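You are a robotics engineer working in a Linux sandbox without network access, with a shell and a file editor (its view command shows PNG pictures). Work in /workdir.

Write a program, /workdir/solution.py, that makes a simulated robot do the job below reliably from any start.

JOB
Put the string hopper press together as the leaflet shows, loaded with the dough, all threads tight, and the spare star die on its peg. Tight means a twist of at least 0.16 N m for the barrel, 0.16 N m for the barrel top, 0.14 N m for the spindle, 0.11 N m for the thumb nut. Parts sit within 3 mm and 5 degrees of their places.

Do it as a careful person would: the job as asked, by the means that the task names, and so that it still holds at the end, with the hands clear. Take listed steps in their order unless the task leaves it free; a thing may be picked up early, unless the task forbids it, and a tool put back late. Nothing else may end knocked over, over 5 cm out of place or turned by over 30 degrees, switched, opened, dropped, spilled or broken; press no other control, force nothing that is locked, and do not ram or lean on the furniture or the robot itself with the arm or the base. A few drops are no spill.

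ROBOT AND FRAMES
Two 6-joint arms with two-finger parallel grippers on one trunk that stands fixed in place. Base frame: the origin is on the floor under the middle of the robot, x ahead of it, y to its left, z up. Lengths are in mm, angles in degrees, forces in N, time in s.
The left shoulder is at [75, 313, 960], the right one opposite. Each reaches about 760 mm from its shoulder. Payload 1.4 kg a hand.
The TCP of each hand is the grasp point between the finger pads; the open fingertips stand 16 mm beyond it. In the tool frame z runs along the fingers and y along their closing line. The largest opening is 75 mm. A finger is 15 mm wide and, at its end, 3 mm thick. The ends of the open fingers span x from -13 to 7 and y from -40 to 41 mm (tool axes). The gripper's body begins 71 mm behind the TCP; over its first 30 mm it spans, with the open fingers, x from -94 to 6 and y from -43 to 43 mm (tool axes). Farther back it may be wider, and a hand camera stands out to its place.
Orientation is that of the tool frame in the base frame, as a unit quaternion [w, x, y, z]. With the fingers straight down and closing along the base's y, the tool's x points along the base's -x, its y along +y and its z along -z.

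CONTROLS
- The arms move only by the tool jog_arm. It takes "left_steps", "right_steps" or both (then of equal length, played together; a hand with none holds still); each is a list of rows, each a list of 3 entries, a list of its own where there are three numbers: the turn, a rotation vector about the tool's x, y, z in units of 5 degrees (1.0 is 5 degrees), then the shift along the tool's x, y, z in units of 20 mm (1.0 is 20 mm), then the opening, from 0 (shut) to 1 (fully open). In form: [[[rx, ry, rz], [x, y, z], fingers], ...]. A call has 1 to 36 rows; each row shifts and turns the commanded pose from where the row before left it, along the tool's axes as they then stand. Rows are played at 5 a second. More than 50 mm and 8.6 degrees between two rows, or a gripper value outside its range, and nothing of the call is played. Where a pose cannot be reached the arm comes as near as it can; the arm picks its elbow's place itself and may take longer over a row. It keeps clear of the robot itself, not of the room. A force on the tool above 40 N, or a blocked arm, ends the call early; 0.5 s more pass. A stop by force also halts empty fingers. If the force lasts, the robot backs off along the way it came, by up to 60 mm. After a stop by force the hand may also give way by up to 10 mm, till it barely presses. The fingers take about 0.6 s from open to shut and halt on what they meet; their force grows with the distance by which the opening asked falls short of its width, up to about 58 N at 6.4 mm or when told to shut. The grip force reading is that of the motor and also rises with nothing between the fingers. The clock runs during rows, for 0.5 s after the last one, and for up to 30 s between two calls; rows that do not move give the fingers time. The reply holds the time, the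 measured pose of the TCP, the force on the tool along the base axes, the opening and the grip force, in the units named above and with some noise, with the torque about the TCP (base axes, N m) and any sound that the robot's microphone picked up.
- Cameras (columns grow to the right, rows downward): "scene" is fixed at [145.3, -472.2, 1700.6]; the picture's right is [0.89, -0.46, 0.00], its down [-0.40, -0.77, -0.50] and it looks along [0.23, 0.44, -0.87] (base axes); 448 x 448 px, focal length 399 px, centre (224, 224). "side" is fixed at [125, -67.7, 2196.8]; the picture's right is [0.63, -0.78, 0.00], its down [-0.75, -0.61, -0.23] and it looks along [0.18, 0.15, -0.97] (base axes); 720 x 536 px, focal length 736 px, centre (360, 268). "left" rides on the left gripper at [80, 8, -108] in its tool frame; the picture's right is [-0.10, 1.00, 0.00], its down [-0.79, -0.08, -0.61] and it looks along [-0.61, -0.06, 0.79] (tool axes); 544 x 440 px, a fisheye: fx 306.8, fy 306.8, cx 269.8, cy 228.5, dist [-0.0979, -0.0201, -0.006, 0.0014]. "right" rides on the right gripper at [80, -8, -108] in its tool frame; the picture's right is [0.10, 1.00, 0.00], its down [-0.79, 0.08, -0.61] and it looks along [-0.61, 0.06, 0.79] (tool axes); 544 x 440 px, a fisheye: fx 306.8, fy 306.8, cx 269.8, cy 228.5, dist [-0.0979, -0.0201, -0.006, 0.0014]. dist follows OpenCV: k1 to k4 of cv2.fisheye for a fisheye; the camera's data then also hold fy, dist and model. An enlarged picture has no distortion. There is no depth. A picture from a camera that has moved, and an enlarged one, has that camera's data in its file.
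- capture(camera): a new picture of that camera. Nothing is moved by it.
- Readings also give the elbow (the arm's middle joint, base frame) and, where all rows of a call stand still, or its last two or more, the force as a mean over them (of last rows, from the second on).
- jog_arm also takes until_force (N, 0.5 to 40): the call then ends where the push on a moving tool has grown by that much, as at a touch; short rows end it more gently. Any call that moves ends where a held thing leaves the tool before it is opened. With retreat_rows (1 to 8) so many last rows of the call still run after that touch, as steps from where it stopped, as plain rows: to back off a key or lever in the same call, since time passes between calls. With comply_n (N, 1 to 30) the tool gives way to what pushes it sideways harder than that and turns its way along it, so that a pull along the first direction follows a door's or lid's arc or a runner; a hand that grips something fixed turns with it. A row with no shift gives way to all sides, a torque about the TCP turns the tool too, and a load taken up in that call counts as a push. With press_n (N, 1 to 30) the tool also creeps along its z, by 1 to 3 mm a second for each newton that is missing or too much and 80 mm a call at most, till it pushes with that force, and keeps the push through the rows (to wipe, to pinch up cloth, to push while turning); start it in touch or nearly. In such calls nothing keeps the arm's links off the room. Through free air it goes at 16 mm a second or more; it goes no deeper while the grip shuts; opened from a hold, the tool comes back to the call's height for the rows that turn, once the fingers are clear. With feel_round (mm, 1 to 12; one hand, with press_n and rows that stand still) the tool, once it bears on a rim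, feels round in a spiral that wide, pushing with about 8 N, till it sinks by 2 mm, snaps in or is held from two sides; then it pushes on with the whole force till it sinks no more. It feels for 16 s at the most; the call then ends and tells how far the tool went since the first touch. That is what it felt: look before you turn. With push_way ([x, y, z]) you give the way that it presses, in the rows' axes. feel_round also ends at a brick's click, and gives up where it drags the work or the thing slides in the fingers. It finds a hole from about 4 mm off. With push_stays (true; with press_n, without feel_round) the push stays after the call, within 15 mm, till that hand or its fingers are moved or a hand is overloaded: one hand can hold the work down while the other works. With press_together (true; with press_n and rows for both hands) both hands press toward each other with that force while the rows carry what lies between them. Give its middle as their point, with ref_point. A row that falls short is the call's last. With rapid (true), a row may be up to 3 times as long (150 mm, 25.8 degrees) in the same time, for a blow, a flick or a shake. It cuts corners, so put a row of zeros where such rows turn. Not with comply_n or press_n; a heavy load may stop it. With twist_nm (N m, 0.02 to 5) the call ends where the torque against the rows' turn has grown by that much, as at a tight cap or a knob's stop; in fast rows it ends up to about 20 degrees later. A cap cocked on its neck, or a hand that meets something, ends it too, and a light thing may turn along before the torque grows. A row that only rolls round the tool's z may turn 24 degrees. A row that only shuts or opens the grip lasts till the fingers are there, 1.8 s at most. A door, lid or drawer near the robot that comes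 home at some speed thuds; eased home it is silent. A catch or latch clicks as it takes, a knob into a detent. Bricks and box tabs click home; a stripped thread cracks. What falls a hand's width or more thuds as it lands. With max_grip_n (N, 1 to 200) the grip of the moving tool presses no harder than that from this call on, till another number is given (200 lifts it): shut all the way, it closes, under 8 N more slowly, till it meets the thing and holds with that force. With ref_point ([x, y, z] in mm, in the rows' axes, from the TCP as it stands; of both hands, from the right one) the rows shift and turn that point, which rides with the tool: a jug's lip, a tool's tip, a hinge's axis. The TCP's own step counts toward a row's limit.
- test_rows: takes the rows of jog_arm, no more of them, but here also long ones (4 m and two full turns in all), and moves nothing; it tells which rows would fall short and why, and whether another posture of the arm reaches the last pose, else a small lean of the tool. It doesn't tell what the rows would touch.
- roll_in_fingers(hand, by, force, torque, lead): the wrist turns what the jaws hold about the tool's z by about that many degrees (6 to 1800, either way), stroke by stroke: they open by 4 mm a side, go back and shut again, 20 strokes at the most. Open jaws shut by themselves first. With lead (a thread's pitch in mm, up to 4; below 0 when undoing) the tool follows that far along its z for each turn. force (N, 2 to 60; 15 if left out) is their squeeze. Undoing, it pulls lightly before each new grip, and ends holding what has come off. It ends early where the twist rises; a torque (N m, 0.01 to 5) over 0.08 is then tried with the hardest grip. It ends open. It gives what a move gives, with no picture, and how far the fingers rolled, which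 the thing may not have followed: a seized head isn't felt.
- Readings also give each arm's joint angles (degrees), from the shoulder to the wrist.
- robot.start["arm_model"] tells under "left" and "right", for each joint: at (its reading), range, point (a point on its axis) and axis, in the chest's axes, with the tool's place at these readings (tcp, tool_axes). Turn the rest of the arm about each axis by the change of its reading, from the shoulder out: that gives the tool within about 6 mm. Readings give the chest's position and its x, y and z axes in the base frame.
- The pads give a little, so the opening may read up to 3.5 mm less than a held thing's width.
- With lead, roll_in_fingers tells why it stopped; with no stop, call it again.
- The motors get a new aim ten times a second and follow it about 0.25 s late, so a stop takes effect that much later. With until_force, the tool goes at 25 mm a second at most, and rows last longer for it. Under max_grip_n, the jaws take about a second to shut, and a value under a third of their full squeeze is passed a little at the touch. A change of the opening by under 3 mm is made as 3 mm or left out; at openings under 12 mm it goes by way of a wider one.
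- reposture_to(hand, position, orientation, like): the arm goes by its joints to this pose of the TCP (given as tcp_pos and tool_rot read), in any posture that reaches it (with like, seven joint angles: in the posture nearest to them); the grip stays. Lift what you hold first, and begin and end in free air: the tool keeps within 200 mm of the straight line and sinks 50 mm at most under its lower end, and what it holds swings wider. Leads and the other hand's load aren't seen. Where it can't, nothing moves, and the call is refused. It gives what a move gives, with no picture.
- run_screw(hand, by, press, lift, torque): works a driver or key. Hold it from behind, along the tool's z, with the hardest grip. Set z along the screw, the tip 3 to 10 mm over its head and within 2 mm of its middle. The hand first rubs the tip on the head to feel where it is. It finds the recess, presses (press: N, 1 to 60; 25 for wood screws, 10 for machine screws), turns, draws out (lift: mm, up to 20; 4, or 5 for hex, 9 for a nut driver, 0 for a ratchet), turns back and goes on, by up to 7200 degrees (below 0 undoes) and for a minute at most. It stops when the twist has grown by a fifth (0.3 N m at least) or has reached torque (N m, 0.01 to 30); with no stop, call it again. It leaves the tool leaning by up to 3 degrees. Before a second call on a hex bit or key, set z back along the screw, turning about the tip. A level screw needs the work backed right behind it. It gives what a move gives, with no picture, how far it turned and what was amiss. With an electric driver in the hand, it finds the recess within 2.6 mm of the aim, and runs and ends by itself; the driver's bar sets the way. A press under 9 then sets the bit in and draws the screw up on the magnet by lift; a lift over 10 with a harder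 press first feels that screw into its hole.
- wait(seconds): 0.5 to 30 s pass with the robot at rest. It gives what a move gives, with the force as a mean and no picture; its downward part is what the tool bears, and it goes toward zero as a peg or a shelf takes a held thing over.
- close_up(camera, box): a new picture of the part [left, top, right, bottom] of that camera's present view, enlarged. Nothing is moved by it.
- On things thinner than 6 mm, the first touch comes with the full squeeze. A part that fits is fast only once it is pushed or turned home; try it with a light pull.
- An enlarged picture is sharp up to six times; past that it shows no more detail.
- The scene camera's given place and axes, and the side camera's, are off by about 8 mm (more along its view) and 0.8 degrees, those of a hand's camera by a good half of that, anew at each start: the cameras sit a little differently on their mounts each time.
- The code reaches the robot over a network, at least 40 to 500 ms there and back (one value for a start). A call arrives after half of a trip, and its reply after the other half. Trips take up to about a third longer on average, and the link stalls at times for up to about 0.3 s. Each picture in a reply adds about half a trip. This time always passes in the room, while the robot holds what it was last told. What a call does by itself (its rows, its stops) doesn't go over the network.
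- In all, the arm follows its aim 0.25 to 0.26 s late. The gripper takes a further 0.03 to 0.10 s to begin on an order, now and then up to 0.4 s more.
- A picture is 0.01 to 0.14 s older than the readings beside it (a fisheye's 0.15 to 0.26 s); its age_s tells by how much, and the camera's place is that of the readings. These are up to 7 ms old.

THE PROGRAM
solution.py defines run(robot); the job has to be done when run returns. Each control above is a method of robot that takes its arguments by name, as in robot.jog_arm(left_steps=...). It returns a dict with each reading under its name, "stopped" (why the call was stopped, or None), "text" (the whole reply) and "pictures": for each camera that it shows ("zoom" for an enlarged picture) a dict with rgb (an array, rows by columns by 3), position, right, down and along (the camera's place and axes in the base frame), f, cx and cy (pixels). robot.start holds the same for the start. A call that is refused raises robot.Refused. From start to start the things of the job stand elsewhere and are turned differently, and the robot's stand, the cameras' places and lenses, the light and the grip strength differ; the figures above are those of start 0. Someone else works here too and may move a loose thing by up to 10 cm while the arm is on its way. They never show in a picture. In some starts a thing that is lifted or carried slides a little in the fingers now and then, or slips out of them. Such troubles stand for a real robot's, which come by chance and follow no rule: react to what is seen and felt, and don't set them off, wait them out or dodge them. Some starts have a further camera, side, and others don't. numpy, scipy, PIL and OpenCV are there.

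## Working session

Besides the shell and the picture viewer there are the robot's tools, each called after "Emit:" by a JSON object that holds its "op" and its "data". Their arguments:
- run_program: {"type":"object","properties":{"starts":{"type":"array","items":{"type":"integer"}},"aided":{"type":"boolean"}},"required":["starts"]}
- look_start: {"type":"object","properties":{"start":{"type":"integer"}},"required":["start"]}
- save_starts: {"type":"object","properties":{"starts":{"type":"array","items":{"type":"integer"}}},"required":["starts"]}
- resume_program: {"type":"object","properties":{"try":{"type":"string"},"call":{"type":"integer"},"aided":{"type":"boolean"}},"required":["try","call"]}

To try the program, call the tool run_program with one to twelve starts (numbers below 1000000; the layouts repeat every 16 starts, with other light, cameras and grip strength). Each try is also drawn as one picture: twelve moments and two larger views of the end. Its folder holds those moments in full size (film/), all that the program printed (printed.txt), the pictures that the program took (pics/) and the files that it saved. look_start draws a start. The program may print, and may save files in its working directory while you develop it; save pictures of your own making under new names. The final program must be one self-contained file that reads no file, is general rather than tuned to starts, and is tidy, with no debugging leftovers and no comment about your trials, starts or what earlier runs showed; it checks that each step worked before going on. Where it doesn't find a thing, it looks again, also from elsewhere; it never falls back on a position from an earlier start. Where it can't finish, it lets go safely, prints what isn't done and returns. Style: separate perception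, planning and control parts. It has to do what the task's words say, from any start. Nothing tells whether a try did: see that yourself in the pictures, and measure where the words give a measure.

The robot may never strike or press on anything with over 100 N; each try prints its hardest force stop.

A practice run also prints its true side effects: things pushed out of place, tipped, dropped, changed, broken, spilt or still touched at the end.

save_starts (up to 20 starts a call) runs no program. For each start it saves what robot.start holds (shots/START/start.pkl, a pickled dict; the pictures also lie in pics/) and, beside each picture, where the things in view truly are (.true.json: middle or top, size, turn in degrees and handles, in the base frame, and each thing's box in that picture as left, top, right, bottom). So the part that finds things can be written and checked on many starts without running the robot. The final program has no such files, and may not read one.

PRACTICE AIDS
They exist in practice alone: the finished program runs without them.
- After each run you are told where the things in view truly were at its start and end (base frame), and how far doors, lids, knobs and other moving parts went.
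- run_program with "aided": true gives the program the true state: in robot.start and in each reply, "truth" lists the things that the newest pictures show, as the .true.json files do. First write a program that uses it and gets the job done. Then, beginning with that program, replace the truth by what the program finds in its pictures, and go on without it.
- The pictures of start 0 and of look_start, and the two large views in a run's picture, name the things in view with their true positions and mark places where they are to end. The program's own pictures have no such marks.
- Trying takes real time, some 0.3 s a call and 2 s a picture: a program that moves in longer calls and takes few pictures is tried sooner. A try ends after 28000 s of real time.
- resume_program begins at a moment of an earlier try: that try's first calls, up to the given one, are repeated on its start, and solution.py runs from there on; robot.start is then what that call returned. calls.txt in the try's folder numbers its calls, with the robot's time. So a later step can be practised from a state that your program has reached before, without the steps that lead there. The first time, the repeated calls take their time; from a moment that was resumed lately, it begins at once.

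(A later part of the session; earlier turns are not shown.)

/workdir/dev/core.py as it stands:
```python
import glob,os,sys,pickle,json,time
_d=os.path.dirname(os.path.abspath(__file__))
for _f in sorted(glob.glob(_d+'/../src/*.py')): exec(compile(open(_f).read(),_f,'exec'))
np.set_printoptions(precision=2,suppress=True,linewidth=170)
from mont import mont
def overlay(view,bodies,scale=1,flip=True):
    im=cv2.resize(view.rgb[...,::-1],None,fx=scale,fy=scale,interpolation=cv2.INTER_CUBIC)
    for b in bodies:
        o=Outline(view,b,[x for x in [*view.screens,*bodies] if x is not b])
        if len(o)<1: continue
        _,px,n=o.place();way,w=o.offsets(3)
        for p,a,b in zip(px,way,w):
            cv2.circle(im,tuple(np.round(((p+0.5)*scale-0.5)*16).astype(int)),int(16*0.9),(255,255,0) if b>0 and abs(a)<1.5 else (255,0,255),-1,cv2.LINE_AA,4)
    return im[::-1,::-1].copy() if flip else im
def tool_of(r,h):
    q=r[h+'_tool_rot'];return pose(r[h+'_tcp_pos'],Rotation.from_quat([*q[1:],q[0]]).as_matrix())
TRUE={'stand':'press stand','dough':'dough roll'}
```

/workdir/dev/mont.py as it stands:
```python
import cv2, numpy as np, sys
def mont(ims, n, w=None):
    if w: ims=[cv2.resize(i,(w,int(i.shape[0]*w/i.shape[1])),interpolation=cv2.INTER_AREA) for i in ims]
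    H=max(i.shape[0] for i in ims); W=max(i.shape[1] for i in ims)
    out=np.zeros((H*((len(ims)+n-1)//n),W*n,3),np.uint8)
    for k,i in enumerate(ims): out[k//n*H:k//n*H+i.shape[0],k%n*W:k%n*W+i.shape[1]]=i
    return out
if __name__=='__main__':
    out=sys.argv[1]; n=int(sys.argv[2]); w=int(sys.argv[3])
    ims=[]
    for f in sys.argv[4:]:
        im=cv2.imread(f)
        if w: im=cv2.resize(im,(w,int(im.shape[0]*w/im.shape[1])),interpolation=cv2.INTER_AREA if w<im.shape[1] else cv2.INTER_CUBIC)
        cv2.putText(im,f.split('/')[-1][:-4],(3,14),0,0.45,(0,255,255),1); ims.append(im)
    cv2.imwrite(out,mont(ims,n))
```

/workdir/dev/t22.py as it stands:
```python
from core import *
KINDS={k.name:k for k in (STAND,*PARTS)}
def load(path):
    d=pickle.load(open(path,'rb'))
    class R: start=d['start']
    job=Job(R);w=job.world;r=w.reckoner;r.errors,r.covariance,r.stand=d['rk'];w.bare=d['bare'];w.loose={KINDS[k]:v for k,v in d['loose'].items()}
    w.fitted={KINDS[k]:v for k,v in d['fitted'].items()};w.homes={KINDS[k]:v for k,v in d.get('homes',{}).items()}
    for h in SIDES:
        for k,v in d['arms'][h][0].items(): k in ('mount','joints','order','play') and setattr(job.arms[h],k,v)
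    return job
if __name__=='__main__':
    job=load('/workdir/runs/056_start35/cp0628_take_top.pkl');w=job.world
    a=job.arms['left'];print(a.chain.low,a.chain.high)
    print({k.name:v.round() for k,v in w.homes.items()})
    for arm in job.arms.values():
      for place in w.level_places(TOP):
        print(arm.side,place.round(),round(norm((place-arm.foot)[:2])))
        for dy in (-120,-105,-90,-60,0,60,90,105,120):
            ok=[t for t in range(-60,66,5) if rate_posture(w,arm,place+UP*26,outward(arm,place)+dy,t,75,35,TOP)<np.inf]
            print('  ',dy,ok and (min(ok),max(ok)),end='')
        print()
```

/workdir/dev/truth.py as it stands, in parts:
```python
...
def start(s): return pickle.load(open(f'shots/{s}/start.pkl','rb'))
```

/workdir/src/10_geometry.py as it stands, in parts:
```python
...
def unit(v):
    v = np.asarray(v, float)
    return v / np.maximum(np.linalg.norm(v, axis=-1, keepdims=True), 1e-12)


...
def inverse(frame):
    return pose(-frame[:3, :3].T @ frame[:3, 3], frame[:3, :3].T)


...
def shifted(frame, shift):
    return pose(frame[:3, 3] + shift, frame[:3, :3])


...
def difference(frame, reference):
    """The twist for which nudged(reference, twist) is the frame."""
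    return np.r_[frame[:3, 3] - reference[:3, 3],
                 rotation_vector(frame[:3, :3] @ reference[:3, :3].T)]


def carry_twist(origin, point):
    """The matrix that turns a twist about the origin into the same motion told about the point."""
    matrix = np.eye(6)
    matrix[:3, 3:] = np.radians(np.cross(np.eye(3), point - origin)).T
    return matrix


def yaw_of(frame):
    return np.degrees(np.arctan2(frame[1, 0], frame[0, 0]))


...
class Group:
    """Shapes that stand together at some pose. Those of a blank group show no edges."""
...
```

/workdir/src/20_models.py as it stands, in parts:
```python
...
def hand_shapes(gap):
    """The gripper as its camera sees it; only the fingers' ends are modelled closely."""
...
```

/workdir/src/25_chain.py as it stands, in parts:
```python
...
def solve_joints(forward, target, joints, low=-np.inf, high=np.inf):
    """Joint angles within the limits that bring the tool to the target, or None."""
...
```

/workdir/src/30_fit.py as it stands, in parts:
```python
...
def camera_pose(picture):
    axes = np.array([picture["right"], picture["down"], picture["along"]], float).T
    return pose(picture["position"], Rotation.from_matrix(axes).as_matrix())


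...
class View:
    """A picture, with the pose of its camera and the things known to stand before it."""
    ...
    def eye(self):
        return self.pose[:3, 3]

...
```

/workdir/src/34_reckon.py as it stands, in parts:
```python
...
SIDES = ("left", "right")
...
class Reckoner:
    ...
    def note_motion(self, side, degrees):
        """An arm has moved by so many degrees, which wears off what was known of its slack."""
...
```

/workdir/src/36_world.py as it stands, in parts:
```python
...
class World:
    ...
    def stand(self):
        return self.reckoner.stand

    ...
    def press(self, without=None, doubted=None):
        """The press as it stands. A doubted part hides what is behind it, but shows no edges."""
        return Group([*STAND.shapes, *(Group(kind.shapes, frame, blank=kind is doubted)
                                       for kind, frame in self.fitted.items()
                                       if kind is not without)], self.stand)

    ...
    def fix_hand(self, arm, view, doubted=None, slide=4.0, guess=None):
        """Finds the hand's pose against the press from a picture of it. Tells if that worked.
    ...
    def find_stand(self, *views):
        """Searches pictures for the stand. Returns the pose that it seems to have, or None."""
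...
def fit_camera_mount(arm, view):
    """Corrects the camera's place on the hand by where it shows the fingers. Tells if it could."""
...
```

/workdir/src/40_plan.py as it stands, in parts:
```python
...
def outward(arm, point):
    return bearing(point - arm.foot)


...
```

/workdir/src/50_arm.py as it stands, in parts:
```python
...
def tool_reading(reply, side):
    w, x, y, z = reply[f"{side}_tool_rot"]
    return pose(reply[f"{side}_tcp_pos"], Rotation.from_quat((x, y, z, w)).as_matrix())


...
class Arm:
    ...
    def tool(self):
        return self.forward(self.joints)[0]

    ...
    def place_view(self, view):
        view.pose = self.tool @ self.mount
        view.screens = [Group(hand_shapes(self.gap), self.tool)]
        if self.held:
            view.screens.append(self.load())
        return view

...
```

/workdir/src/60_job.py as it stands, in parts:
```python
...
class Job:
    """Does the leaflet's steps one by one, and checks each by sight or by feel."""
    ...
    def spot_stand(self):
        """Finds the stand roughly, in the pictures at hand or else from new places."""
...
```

View /tmp/m.jpg

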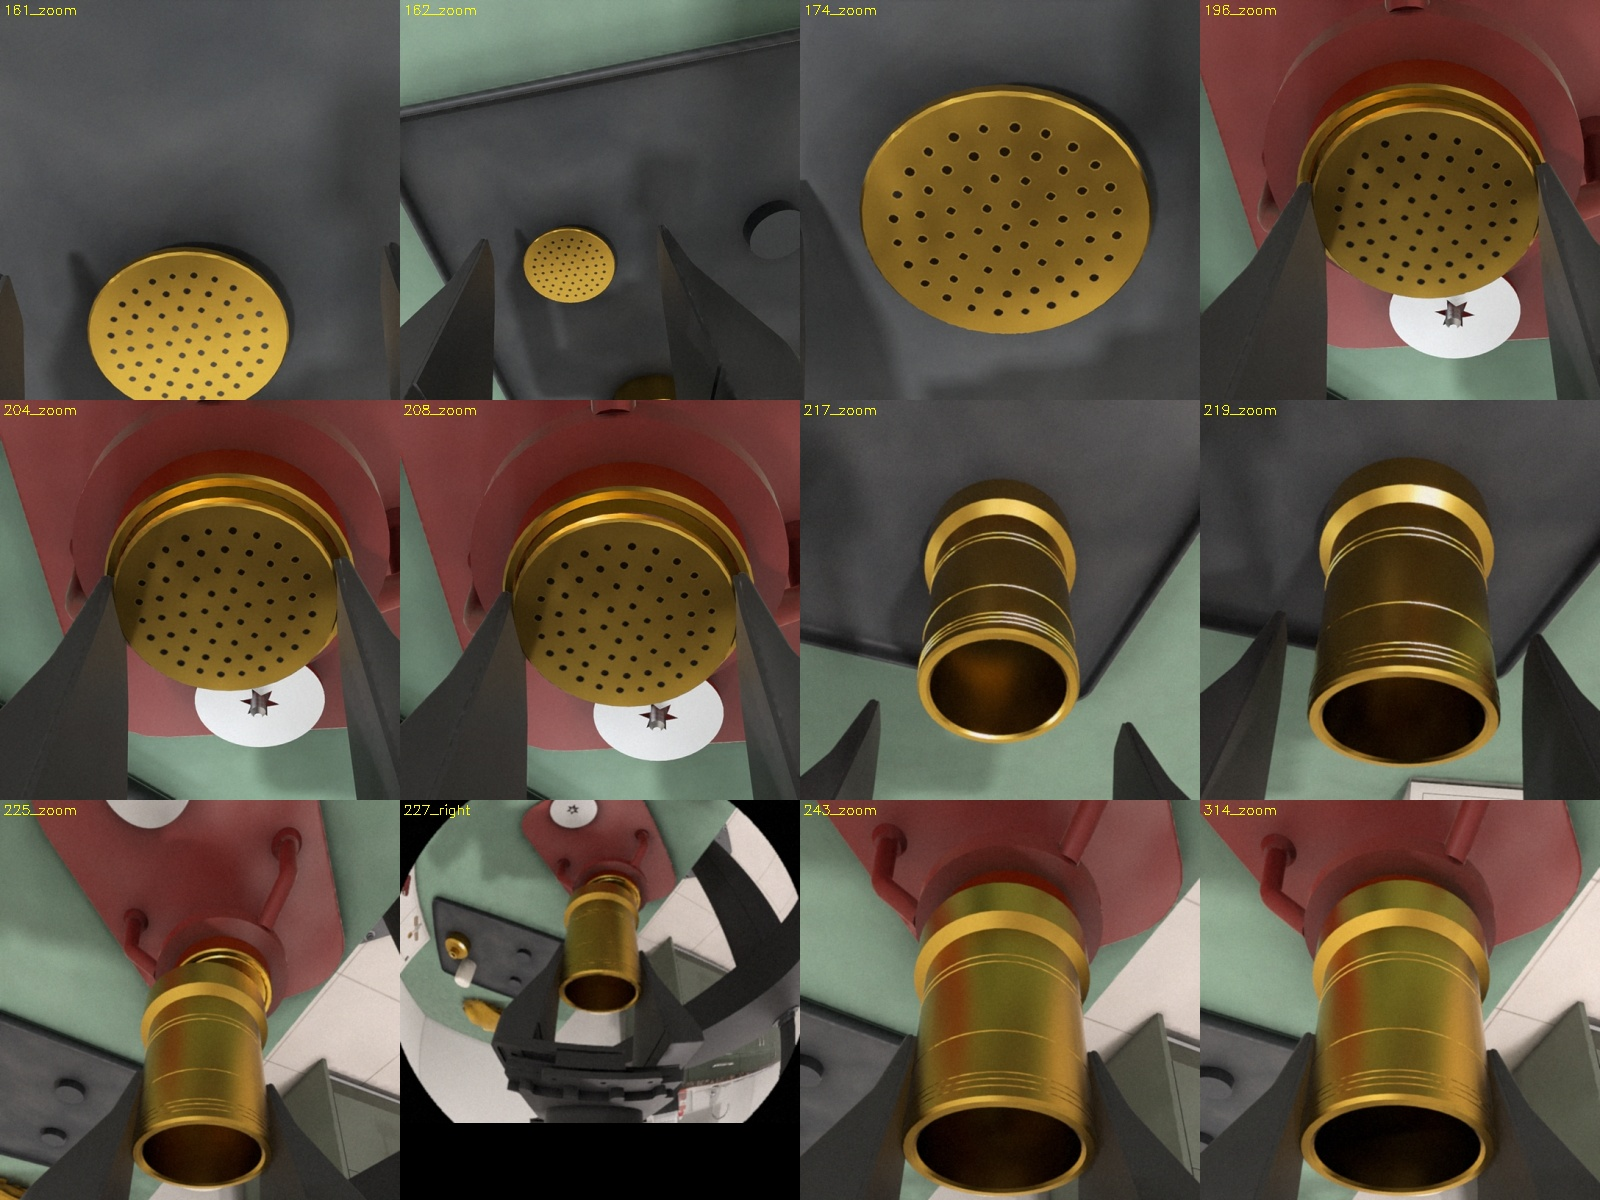

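```bash
cd /workdir; cat > dev/t35.py <<'E'
from t22 import *
import core
run=sys.argv[1] if len(sys.argv)>1 else '066_start71'
d=pickle.load(open(glob.glob('/workdir/runs/067_start71/cp*prepare*')[0],'rb'))
def pic(n,run=run):
    p=glob.glob(f'/workdir/runs/{run}/pics/{n:03d}_*.json')[0];j=json.load(open(p));j['rgb']=cv2.imread(p[:-5]+'.png')[...,::-1].copy();return j
class R: start=d['start']
job=Job(R);w=job.world
for s in('scene','side','left','right'):
    j=json.load(open(f'/workdir/runs/{run}/pics/000_{s}.json'));j['rgb']=cv2.imread(f'/workdir/runs/{run}/pics/000_{s}.png')[...,::-1].copy();R.start['pictures'][s]=j
job.spot_stand();print(w.stand[:3,3],yaw_of(w.stand))
M={s:a.mount.copy() for s,a in job.arms.items()}
_fit=fit_edges
def fit_edges(view,expected,spread,obstacles=(),slide=0.0,reach=8.0,start=None):
    r=_fit(view,expected,spread,obstacles,slide,reach,start)
    if sys._getframe(2).f_code.co_name=='fix_hand' : print('     fit sl',slide,'%.2f'%r.support,difference(r.pose,expected.pose))
    return r
core.fit_edges=fit_edges
def see(arm,n):
    j=pic(n);tool=camera_pose(j)@inverse(M[arm.side])
    q=solve_joints(arm.chain.forward,tool,np.array([np.sign(arm.chain.axes[0,2])*outward(arm,tool[:3,3]),35,85,50,90,0.]))
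    w.reckoner.note_motion(arm.side,np.abs(q-arm.joints).max());arm.joints=q
    return arm.place_view(View(j))
for side,m,first,rest in(('left',6,7,(8,12,16,20,23)),('right',37,38,(39,43,44,49,50,54))):
    arm=job.arms[side];print(side,'mount',fit_camera_mount(arm,see(arm,m)),difference(arm.mount,M[side]))
    v=see(arm,first);g=w.find_stand(v);print(' guess',g is not None and difference(g,w.stand));print(first,w.fix_hand(arm,v,slide=20,guess=g))
    for n in rest:
        v=see(arm,n);ok=w.fix_hand(arm,v,None,20);print(n,ok,'stand',w.stand[:3,3],'%.1f'%yaw_of(w.stand),'zeros',w.reckoner.errors[w.reckoner.slots[side]][:12])
        cv2.imwrite(f'/tmp/o{n}.jpg',overlay(v,[w.press()]))
E
python3 dev/t35.py; grep "fit fix_hand" runs/067_start71/dev.log | head -16 | cut -c1-100
```

```text
[523.3   20.41 720.  ] 130.61115314820114
left mount True [ 1.47  4.9  -0.41  0.25 -0.26 -0.24]
 guess [  7.38 -17.14   1.22  -2.4   -0.13  -2.72]
     fit sl 20 0.95 [  7.39 -17.12   1.23  -2.39  -0.14  -2.74]
7 True
     fit sl 20 0.95 [-0.1   0.24  0.2  -0.06 -0.    0.08]
8 True stand [522.53  10.29 719.48] 126.8 zeros [ 0.97 -0.08  0.25  1.21  1.77 -0.52  0.01  0.19  0.05  0.11 -0.07 -0.11]
     fit sl 20 0.92 [0.26 0.25 0.31 0.25 0.21 0.1 ]
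12 True stand [520.55   2.38 715.35] 126.4 zeros [ 1.76  0.31  0.42  0.38  1.88 -0.15  0.05  0.34  0.48  0.26 -0.08 -0.2 ]
     fit sl 20 0.94 [ 1.77  0.38  1.79  0.34 -0.5   0.23]
16 True stand [512.6   -7.92 717.03] 125.7 zeros [ 3.    0.36  0.56  0.57  1.79  0.6   0.2   0.53  0.3   0.22 -0.28 -0.32]
     fit sl 20 0.94 [ 2.67  3.52 -0.14 -0.16 -0.21  0.13]
20 True stand [510.75  -9.68 718.4 ] 125.7 zeros [ 3.54  0.08  0.81  0.79  2.38  0.91  0.24  0.57  0.16 -0.29 -0.31 -0.37]
     fit sl 20 0.96 [-0.94  0.1  -0.58  0.39 -0.12  0.1 ]
23 True stand [507.05 -14.75 717.98] 125.5 zeros [ 4.2   0.11  0.8   0.9   2.4   1.28  0.31  0.66  0.21 -0.3  -0.22 -0.38]
right mount True [10.54 -1.59 -8.83  0.2   0.19 -0.22]
 guess [23.56 22.56 -2.84  0.3   2.27 -1.78]
     fit sl 20 0.92 [23.56 22.69 -2.58  0.58  2.1  -1.7 ]
38 True
     fit sl 20 0.92 [-1.76  1.46  1.02 -0.13  0.11 -0.01]
39 True stand [516.67 -15.52 728.09] 124.2 zeros [ -1.55  -3.38   4.26  -0.77   1.32  -1.26 -15.4   -8.2   -9.34   0.78  -1.15   0.92]
     fit sl 20 0.94 [-4.28  5.24  1.84  0.43  1.69 -0.11]
43 True stand [525.01 -22.06 727.49] 124.6 zeros [ -4.48  -3.58   3.73  -1.62   0.29  -4.39 -21.62   1.23  -9.2    0.4   -1.17   1.04]
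     fit sl 20 0.93 [ 0.18 -0.02 -0.07 -0.02 -0.   -0.01]
44 True stand [524.89 -23.77 727.82] 124.6 zeros [ -4.91  -3.8    4.26  -1.65   0.22  -4.73 -21.5    2.93  -9.53   0.4   -1.38   1.14]
     fit sl 20 0.93 [-5.05 -1.59 -9.65  0.53  0.17  0.01]
49 True stand [530.24 -23.01 721.64] 124.8 zeros [ -5.42  -0.15   1.56  -1.59  -0.38  -5.31 -25.73   3.47  -3.85   0.41  -2.87   1.09]
     fit sl 20 0.92 [ 0.2   0.07  0.09 -0.   -0.01 -0.  ]
50 True stand [530.49 -22.61 721.02] 124.8 zeros [ -5.38   0.72   1.4   -1.74  -0.32  -5.34 -25.74   3.42  -3.28   0.65  -3.26   1.09]
     fit sl 20 0.94 [0.31 2.08 0.82 0.47 0.04 0.15]
54 True stand [530.51 -23.37 720.18] 124.8 zeros [ -5.47   0.79   1.49  -1.71  -0.39  -5.5  -25.79   4.08  -2.5    0.51  -3.15   1.02]
[6] fit fix_hand sup 0.94 d [  7.84 -16.77   1.78  -2.47  -0.14  -2.82] sd [0.34 0.32 0.47 0.17 0.18
[7] fit fix_hand sup 0.94 d [ 0.05  0.31  0.07 -0.03  0.03  0.18] sd [0.06 0.06 0.09 0.03 0.04 0.04]
[10] fit fix_hand sup 0.92 d [-0.27  0.8  -0.09  0.36  0.33  0.06] sd [0.12 0.06 0.12 0.06 0.07 0.07
[13] fit fix_hand sup 0.93 d [ 0.76 -0.61  1.75  0.48 -0.65  0.28] sd [0.13 0.08 0.1  0.05 0.06 0.07
[16] fit fix_hand sup 0.94 d [ 1.68  2.46 -0.05 -0.13 -0.35  0.1 ] sd [0.05 0.09 0.1  0.05 0.05 0.06
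[19] fit fix_hand sup 0.95 d [-0.71  1.09 -0.52  0.49 -0.11  0.19] sd [0.06 0.08 0.07 0.04 0.03 0.04
[31] fit fix_hand sup 0.92 d [24.33 22.96 -2.45  0.5   2.09 -1.6 ] sd [0.5  0.39 0.64 0.3  0.28 0.32
[32] fit fix_hand sup 0.92 d [-1.75  1.39  1.37  0.06  0.09  0.03] sd [0.11 0.09 0.13 0.06 0.05 0.07
[35] fit fix_hand sup 0.94 d [-3.6   8.05  1.97  0.36  1.59 -0.03] sd [0.09 0.13 0.13 0.08 0.07 0.08
[38] fit fix_hand sup 0.92 d [-3.92 -0.68 -4.9   0.57  0.17  0.24] sd [0.11 0.12 0.1  0.06 0.05 0.07
[41] fit fix_hand sup 0.94 d [ 0.26  1.52  0.01  0.4  -0.04  0.14] sd [0.15 0.09 0.1  0.06 0.06 0.08
[50] fit fix_hand sup 0.94 d [-0.12  0.78 -0.02  0.05  0.17  0.11] sd [0.11 0.1  0.07 0.05 0.04 0.08
[69] fit fix_hand sup 0.48 d [ 8.12  0.19  1.78 -0.21 -0.18  3.16] sd [0.24 0.22 0.16 0.13 0.14 0.21
[69] fit fix_hand sup 0.42 d [ 8.91  1.67 -0.43 -0.13  0.14  1.55] sd [0.22 0.19 0.15 0.14 0.16 0.23
[69] fit fix_hand sup 0.49 d [ 6.6   3.9   1.78  0.02  0.03 -1.76] sd [0.25 0.17 0.14 0.13 0.15 0.2 
[69] fit fix_hand sup 0.46 d [7.67 4.49 1.31 0.12 0.16 2.36] sd [0.3  0.23 0.16 0.13 0.15 0.32]
```

```bash
cd /workdir; cat > dev/t36.py <<'E'
from core import *
def pic(p):
    j=json.load(open(p));j['rgb']=cv2.imread(p[:-5]+'.png')[...,::-1].copy();return j
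NOM={'left':None}
def cases(pat):
    for run in sorted(glob.glob('/workdir/runs/'+pat)):
        js=sorted(glob.glob(run+'/pics/0[0-6]*.json'));names=[os.path.basename(p)[:-5].split('_') for p in js]
        for side in SIDES:
            k=next((i for i,(n,c) in enumerate(names) if c==side and int(n)>0),None)
            if k and names[k-1][1]=='zoom': yield os.path.basename(run),side,pic(js[k-1])
def nominal(side):
    s=1 if side=='left' else -1
    d=pickle.load(open(glob.glob('/workdir/runs/067_start71/cp*prepare*')[0],'rb'))['start']
    return inverse(tool_reading(d,side))@camera_pose(d['pictures'][side])
M={s:nominal(s) for s in SIDES}
if __name__=='__main__':
  for run,side,j in cases(sys.argv[1]):
    v=View(j,M[side]);hand=Group(hand_shapes(75.),np.eye(4))
    a=carry_twist(v.eye,hand.position);spread=a@np.diag([3,3,3,.3,.3,.3])**2@a.T
    sight=unit(hand.position-v.eye);out=[]
    for share in (0,-.5,.5,-1,1):
        seen=fit_edges(v,hand,spread,(),12,20,shifted(hand.pose,share*12*sight))
        dd=difference(inverse(seen.pose)@v.pose,M[side]);out.append('%.2f[%5.1f %5.1f %5.1f]'%(seen.support,*dd[:3]))
        if share==0 or len(sys.argv)>2: cv2.imwrite(f'/tmp/mt_{run}_{side}_{share}.jpg',overlay(v,[Group(hand.shapes,seen.pose)],flip=False))
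    print(run,side[0],*out)
E
python3 dev/t36.py "06[567]_*"
```

```text
065_start59 l 0.99[  4.3  -1.2   8.9] 0.99[  4.3  -1.1   8.9] 0.99[  4.3  -1.2   8.9] 0.99[  4.3  -1.2   8.9] 0.55[  6.1  -2.0   5.2]
065_start59 r 0.99[  4.9   1.4  -1.2] 0.98[  4.9   1.4  -1.2] 0.99[  4.9   1.4  -1.2] 0.99[  4.9   1.5  -1.2] 0.98[  4.9   1.5  -1.2]
065_start64 l 0.99[  4.5   1.8   4.8] 0.99[  4.5   1.8   4.8] 0.99[  4.5   1.8   4.8] 0.99[  4.5   1.8   4.8] 0.99[  4.5   1.8   4.8]
065_start64 r 0.65[ -5.3  -0.1  -0.3] 0.63[ -5.3  -0.1  -0.3] 0.63[ -4.3   0.2  -1.9] 0.99[ -9.5  -1.6   6.4] 0.64[ -4.1   0.2  -2.2]
065_start65 l 1.00[  1.3  -1.5  -2.1] 1.00[  1.3  -1.5  -2.1] 1.00[  1.3  -1.6  -2.1] 0.61[ -0.7  -2.7  -0.1] 1.00[  1.3  -1.6  -2.1]
065_start65 r 0.98[  5.3   1.9  -2.6] 0.99[  5.2   2.2  -2.8] 0.98[  5.3   1.9  -2.6] 0.63[  2.3   3.8   2.0] 0.98[  5.3   1.9  -2.6]
065_start68 l 0.94[ -6.2  -4.3   3.0] 0.94[ -6.2  -4.3   3.0] 0.94[ -6.2  -4.3   3.0] 0.94[ -6.2  -4.3   3.0] 0.53[ -3.8  -5.4  -0.7]
065_start68 r 0.96[  0.8  -0.7   6.9] 0.96[  0.8  -0.7   6.9] 0.61[  3.6   0.2   3.0] 0.96[  0.8  -0.7   6.9] 0.61[  3.9   0.3   2.6]
065_start70 l 0.99[  3.0   1.7  -0.0] 0.99[  3.0   1.7  -0.0] 0.99[  3.0   1.7  -0.0] 0.99[  3.0   1.7  -0.0] 0.99[  3.0   1.7  -0.0]
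065_start70 r 0.98[  5.6   1.3  -3.0] 0.98[  5.6   1.3  -3.0] 0.98[  5.6   1.3  -3.0] 0.60[  2.7   0.4   1.7] 0.98[  5.6   1.3  -3.0]
065_start72 l 0.99[  6.9   1.3  -6.1] 0.59[  2.1  -1.4   1.0] 0.99[  6.9   1.3  -6.1] 0.59[  1.6  -1.8   1.9] 0.99[  6.9   1.3  -6.1]
065_start72 r 0.99[  1.7   3.0  -3.6] 0.99[  1.7   3.0  -3.6] 0.99[  1.7   3.0  -3.6] 0.58[ -0.7   2.2  -0.3] 0.99[  1.7   3.0  -3.6]
065_start73 l 0.99[ -0.1   1.7  -4.0] 0.99[ -0.1   1.7  -4.0] 0.99[ -0.1   1.7  -3.9] 0.60[ -2.9   0.2   1.0] 0.99[ -0.1   1.7  -4.0]
065_start73 r 0.55[  1.3   2.6  -0.0] 0.56[  1.3   2.7   0.1] 0.99[  8.1  -1.4 -10.4] 0.52[  0.2   3.3   1.9] 0.99[  8.1  -1.4 -10.4]
065_start74 l 0.99[ -2.5  -0.3   0.4] 0.99[ -2.5  -0.3   0.4] 0.99[ -2.5  -0.3   0.4] 0.99[ -2.5  -0.3   0.4] 0.74[ -2.0  -0.2  -1.5]
065_start74 r 0.99[  5.3  -0.6  -7.4] 0.57[  1.7  -1.6  -1.4] 1.00[  5.4  -0.6  -7.4] 0.56[  1.7  -1.6  -1.4] 1.00[  5.4  -0.6  -7.4]
066_start60 l 0.98[  2.3   3.5  -5.1] 0.99[  2.3   3.5  -5.1] 0.99[  2.3   3.5  -5.1] 0.99[  2.3   3.5  -5.1] 0.99[  2.3   3.5  -5.1]
066_start60 r 0.97[  0.9   2.6  -0.7] 0.97[  0.9   2.6  -0.7] 0.97[  0.9   2.6  -0.7] 0.97[  0.9   2.6  -0.7] 0.97[  0.9   2.6  -0.7]
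066_start61 l 0.99[  3.1  -0.3  -1.2] 0.99[  3.1  -0.3  -1.2] 0.99[  3.1  -0.3  -1.2] 0.99[  3.1  -0.3  -1.2] 0.99[  3.1  -0.3  -1.2]
066_start61 r 1.00[  3.6   1.3  -0.6] 1.00[  3.6   1.3  -0.6] 1.00[  3.6   1.3  -0.6] 0.56[  0.6   0.4   4.1] 1.00[  3.6   1.3  -0.6]
066_start62 l 1.00[ -2.1  -3.8   4.1] 0.99[ -2.1  -3.8   4.1] 0.57[  1.2  -2.1  -1.4] 1.00[ -2.1  -3.8   4.1] 0.57[  1.2  -2.1  -1.5]
066_start62 r 0.99[  0.4   5.0  -5.3] 0.99[  0.4   5.0  -5.3] 0.99[  0.4   5.0  -5.3] 0.99[  0.4   5.0  -5.3] 0.99[  0.4   5.0  -5.3]
066_start63 l 1.00[  6.6   1.5   0.7] 1.00[  6.6   1.5   0.7] 1.00[  6.6   1.5   0.7] 0.57[  3.3  -0.5   4.4] 1.00[  6.6   1.5   0.7]
066_start63 r 0.99[ -2.9   4.2   0.5] 0.99[ -2.9   4.2   0.5] 0.99[ -2.9   4.2   0.5] 0.99[ -2.9   4.2   0.5] 0.99[ -2.9   4.2   0.5]
066_start66 l 0.97[  2.2  -2.3   3.9] 0.97[  2.2  -2.3   3.9] 0.97[  2.2  -2.3   3.9] 0.97[  2.2  -2.3   3.9] 0.64[  4.1  -3.2   0.7]
066_start66 r 0.54[  3.5  -2.3  -0.2] 0.54[  3.3  -2.3   0.2] 0.99[  9.3  -0.5  -8.8] 0.54[  3.6  -2.2  -0.3] 0.99[  9.3  -0.5  -8.8]
066_start67 l 1.00[ -1.2  -1.3   0.6] 1.00[ -1.2  -1.3   0.6] 1.00[ -1.2  -1.3   0.6] 1.00[ -1.2  -1.3   0.6] 1.00[ -1.2  -1.3   0.6]
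066_start67 r 0.97[  7.6  -0.6  -3.5] 0.57[  3.6  -1.6   2.1] 0.97[  7.6  -0.6  -3.5] 0.57[  3.7  -1.6   2.0] 0.97[  7.6  -0.6  -3.5]
066_start69 l 0.97[  7.1   1.6  -1.9] 0.97[  7.1   1.6  -1.9] 0.97[  7.1   1.6  -1.9] 0.61[  2.9   2.6   3.7] 0.98[  7.2   1.6  -1.9]
066_start69 r 0.53[  0.2   2.7  -1.3] 0.51[ -0.3   2.5  -0.3] 0.98[  5.0   4.8 -10.8] 0.61[  0.6   6.8  -2.8] 0.98[  5.0   4.8 -10.8]
066_start71 l 0.99[  1.5   4.9  -0.4] 0.99[  1.5   4.9  -0.4] 0.99[  1.5   4.9  -0.4] 0.55[ -2.1   2.5   3.7] 0.99[  1.5   4.9  -0.4]
066_start71 r 0.53[  4.5  -3.2   0.5] 0.53[  4.5  -3.2   0.6] 0.98[ 10.5  -1.6  -8.8] 0.53[  4.5  -3.2   0.6] 0.98[ 10.5  -1.6  -8.8]
066_start75 l 0.98[  3.1  -0.7   0.9] 0.98[  3.1  -0.7   0.9] 0.99[  3.1  -0.7   1.0] 0.54[  1.2  -1.9   2.9] 0.99[  3.1  -0.7   1.0]
066_start75 r 0.99[  3.3   0.9  -2.9] 0.99[  3.3   0.9  -2.9] 0.98[  3.3   0.9  -2.9] 0.99[  3.3   0.9  -2.9] 0.99[  3.3   0.9  -2.9]
066_start84 l 0.96[  0.2   2.4   0.6] 0.96[  0.2   2.4   0.6] 0.96[  0.2   2.4   0.6] 0.96[  0.2   2.4   0.6] 0.96[  0.2   2.4   0.6]
066_start84 r 0.96[  2.5  -1.6   2.4] 0.96[  2.5  -1.6   2.4] 0.96[  2.5  -1.6   2.4] 0.96[  2.5  -1.6   2.4] 0.96[  2.5  -1.6   2.4]
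066_start88 l 0.99[  7.7   0.2   2.7] 1.00[  7.7   0.2   2.7] 1.00[  7.7   0.2   2.7] 0.64[  5.5  -1.1   5.9] 0.99[  7.7   0.2   2.7]
066_start88 r 0.99[  6.4  -1.9  -8.7] 0.61[ -1.4   2.7   4.0] 0.99[  6.4  -1.9  -8.7] 0.62[ -1.4   2.7   4.1] 0.99[  6.4  -1.9  -8.7]
066_start90 l 1.00[  4.2   0.6   0.9] 1.00[  4.2   0.6   0.9] 0.99[  4.2   0.6   0.8] 1.00[  4.2   0.6   0.9] 0.99[  4.2   0.6   0.8]
066_start90 r 0.60[  3.3  -4.4   1.9] 0.61[  3.3  -4.4   1.8] 0.99[  8.4  -3.2  -6.2] 0.61[  3.3  -4.4   1.9] 0.99[  8.4  -3.2  -6.2]
067_start71 l 0.99[  1.5   4.9  -0.4] 0.99[  1.5   4.9  -0.4] 0.99[  1.5   4.9  -0.4] 0.53[ -1.7   2.8   3.0] 0.99[  1.5   4.9  -0.4]
067_start71 r 0.55[  4.7  -3.2   0.3] 0.55[  4.5  -3.2   0.5] 1.00[ 10.6  -1.6  -8.8] 0.55[  4.5  -3.2   0.5] 0.99[ 10.6  -1.6  -8.8]
```

```bash
cd /workdir && ls && wc src/*.py
```

```text
__pycache__
dev
pics
runs
shots
solution.py
src
start0
    25    111    756 src/00_head.py
   307   1561  11874 src/10_geometry.py
   206   1500  10324 src/20_models.py
    41    232   2014 src/25_chain.py
   262   1507  12628 src/30_fit.py
   167   1004   7947 src/32_search.py
    89    515   4352 src/34_reckon.py
   286   1714  14402 src/36_world.py
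   385   2348  17221 src/40_plan.py
   313   1670  14738 src/50_arm.py
   583   2978  27207 src/60_job.py
  2664  15140 123463 total
```

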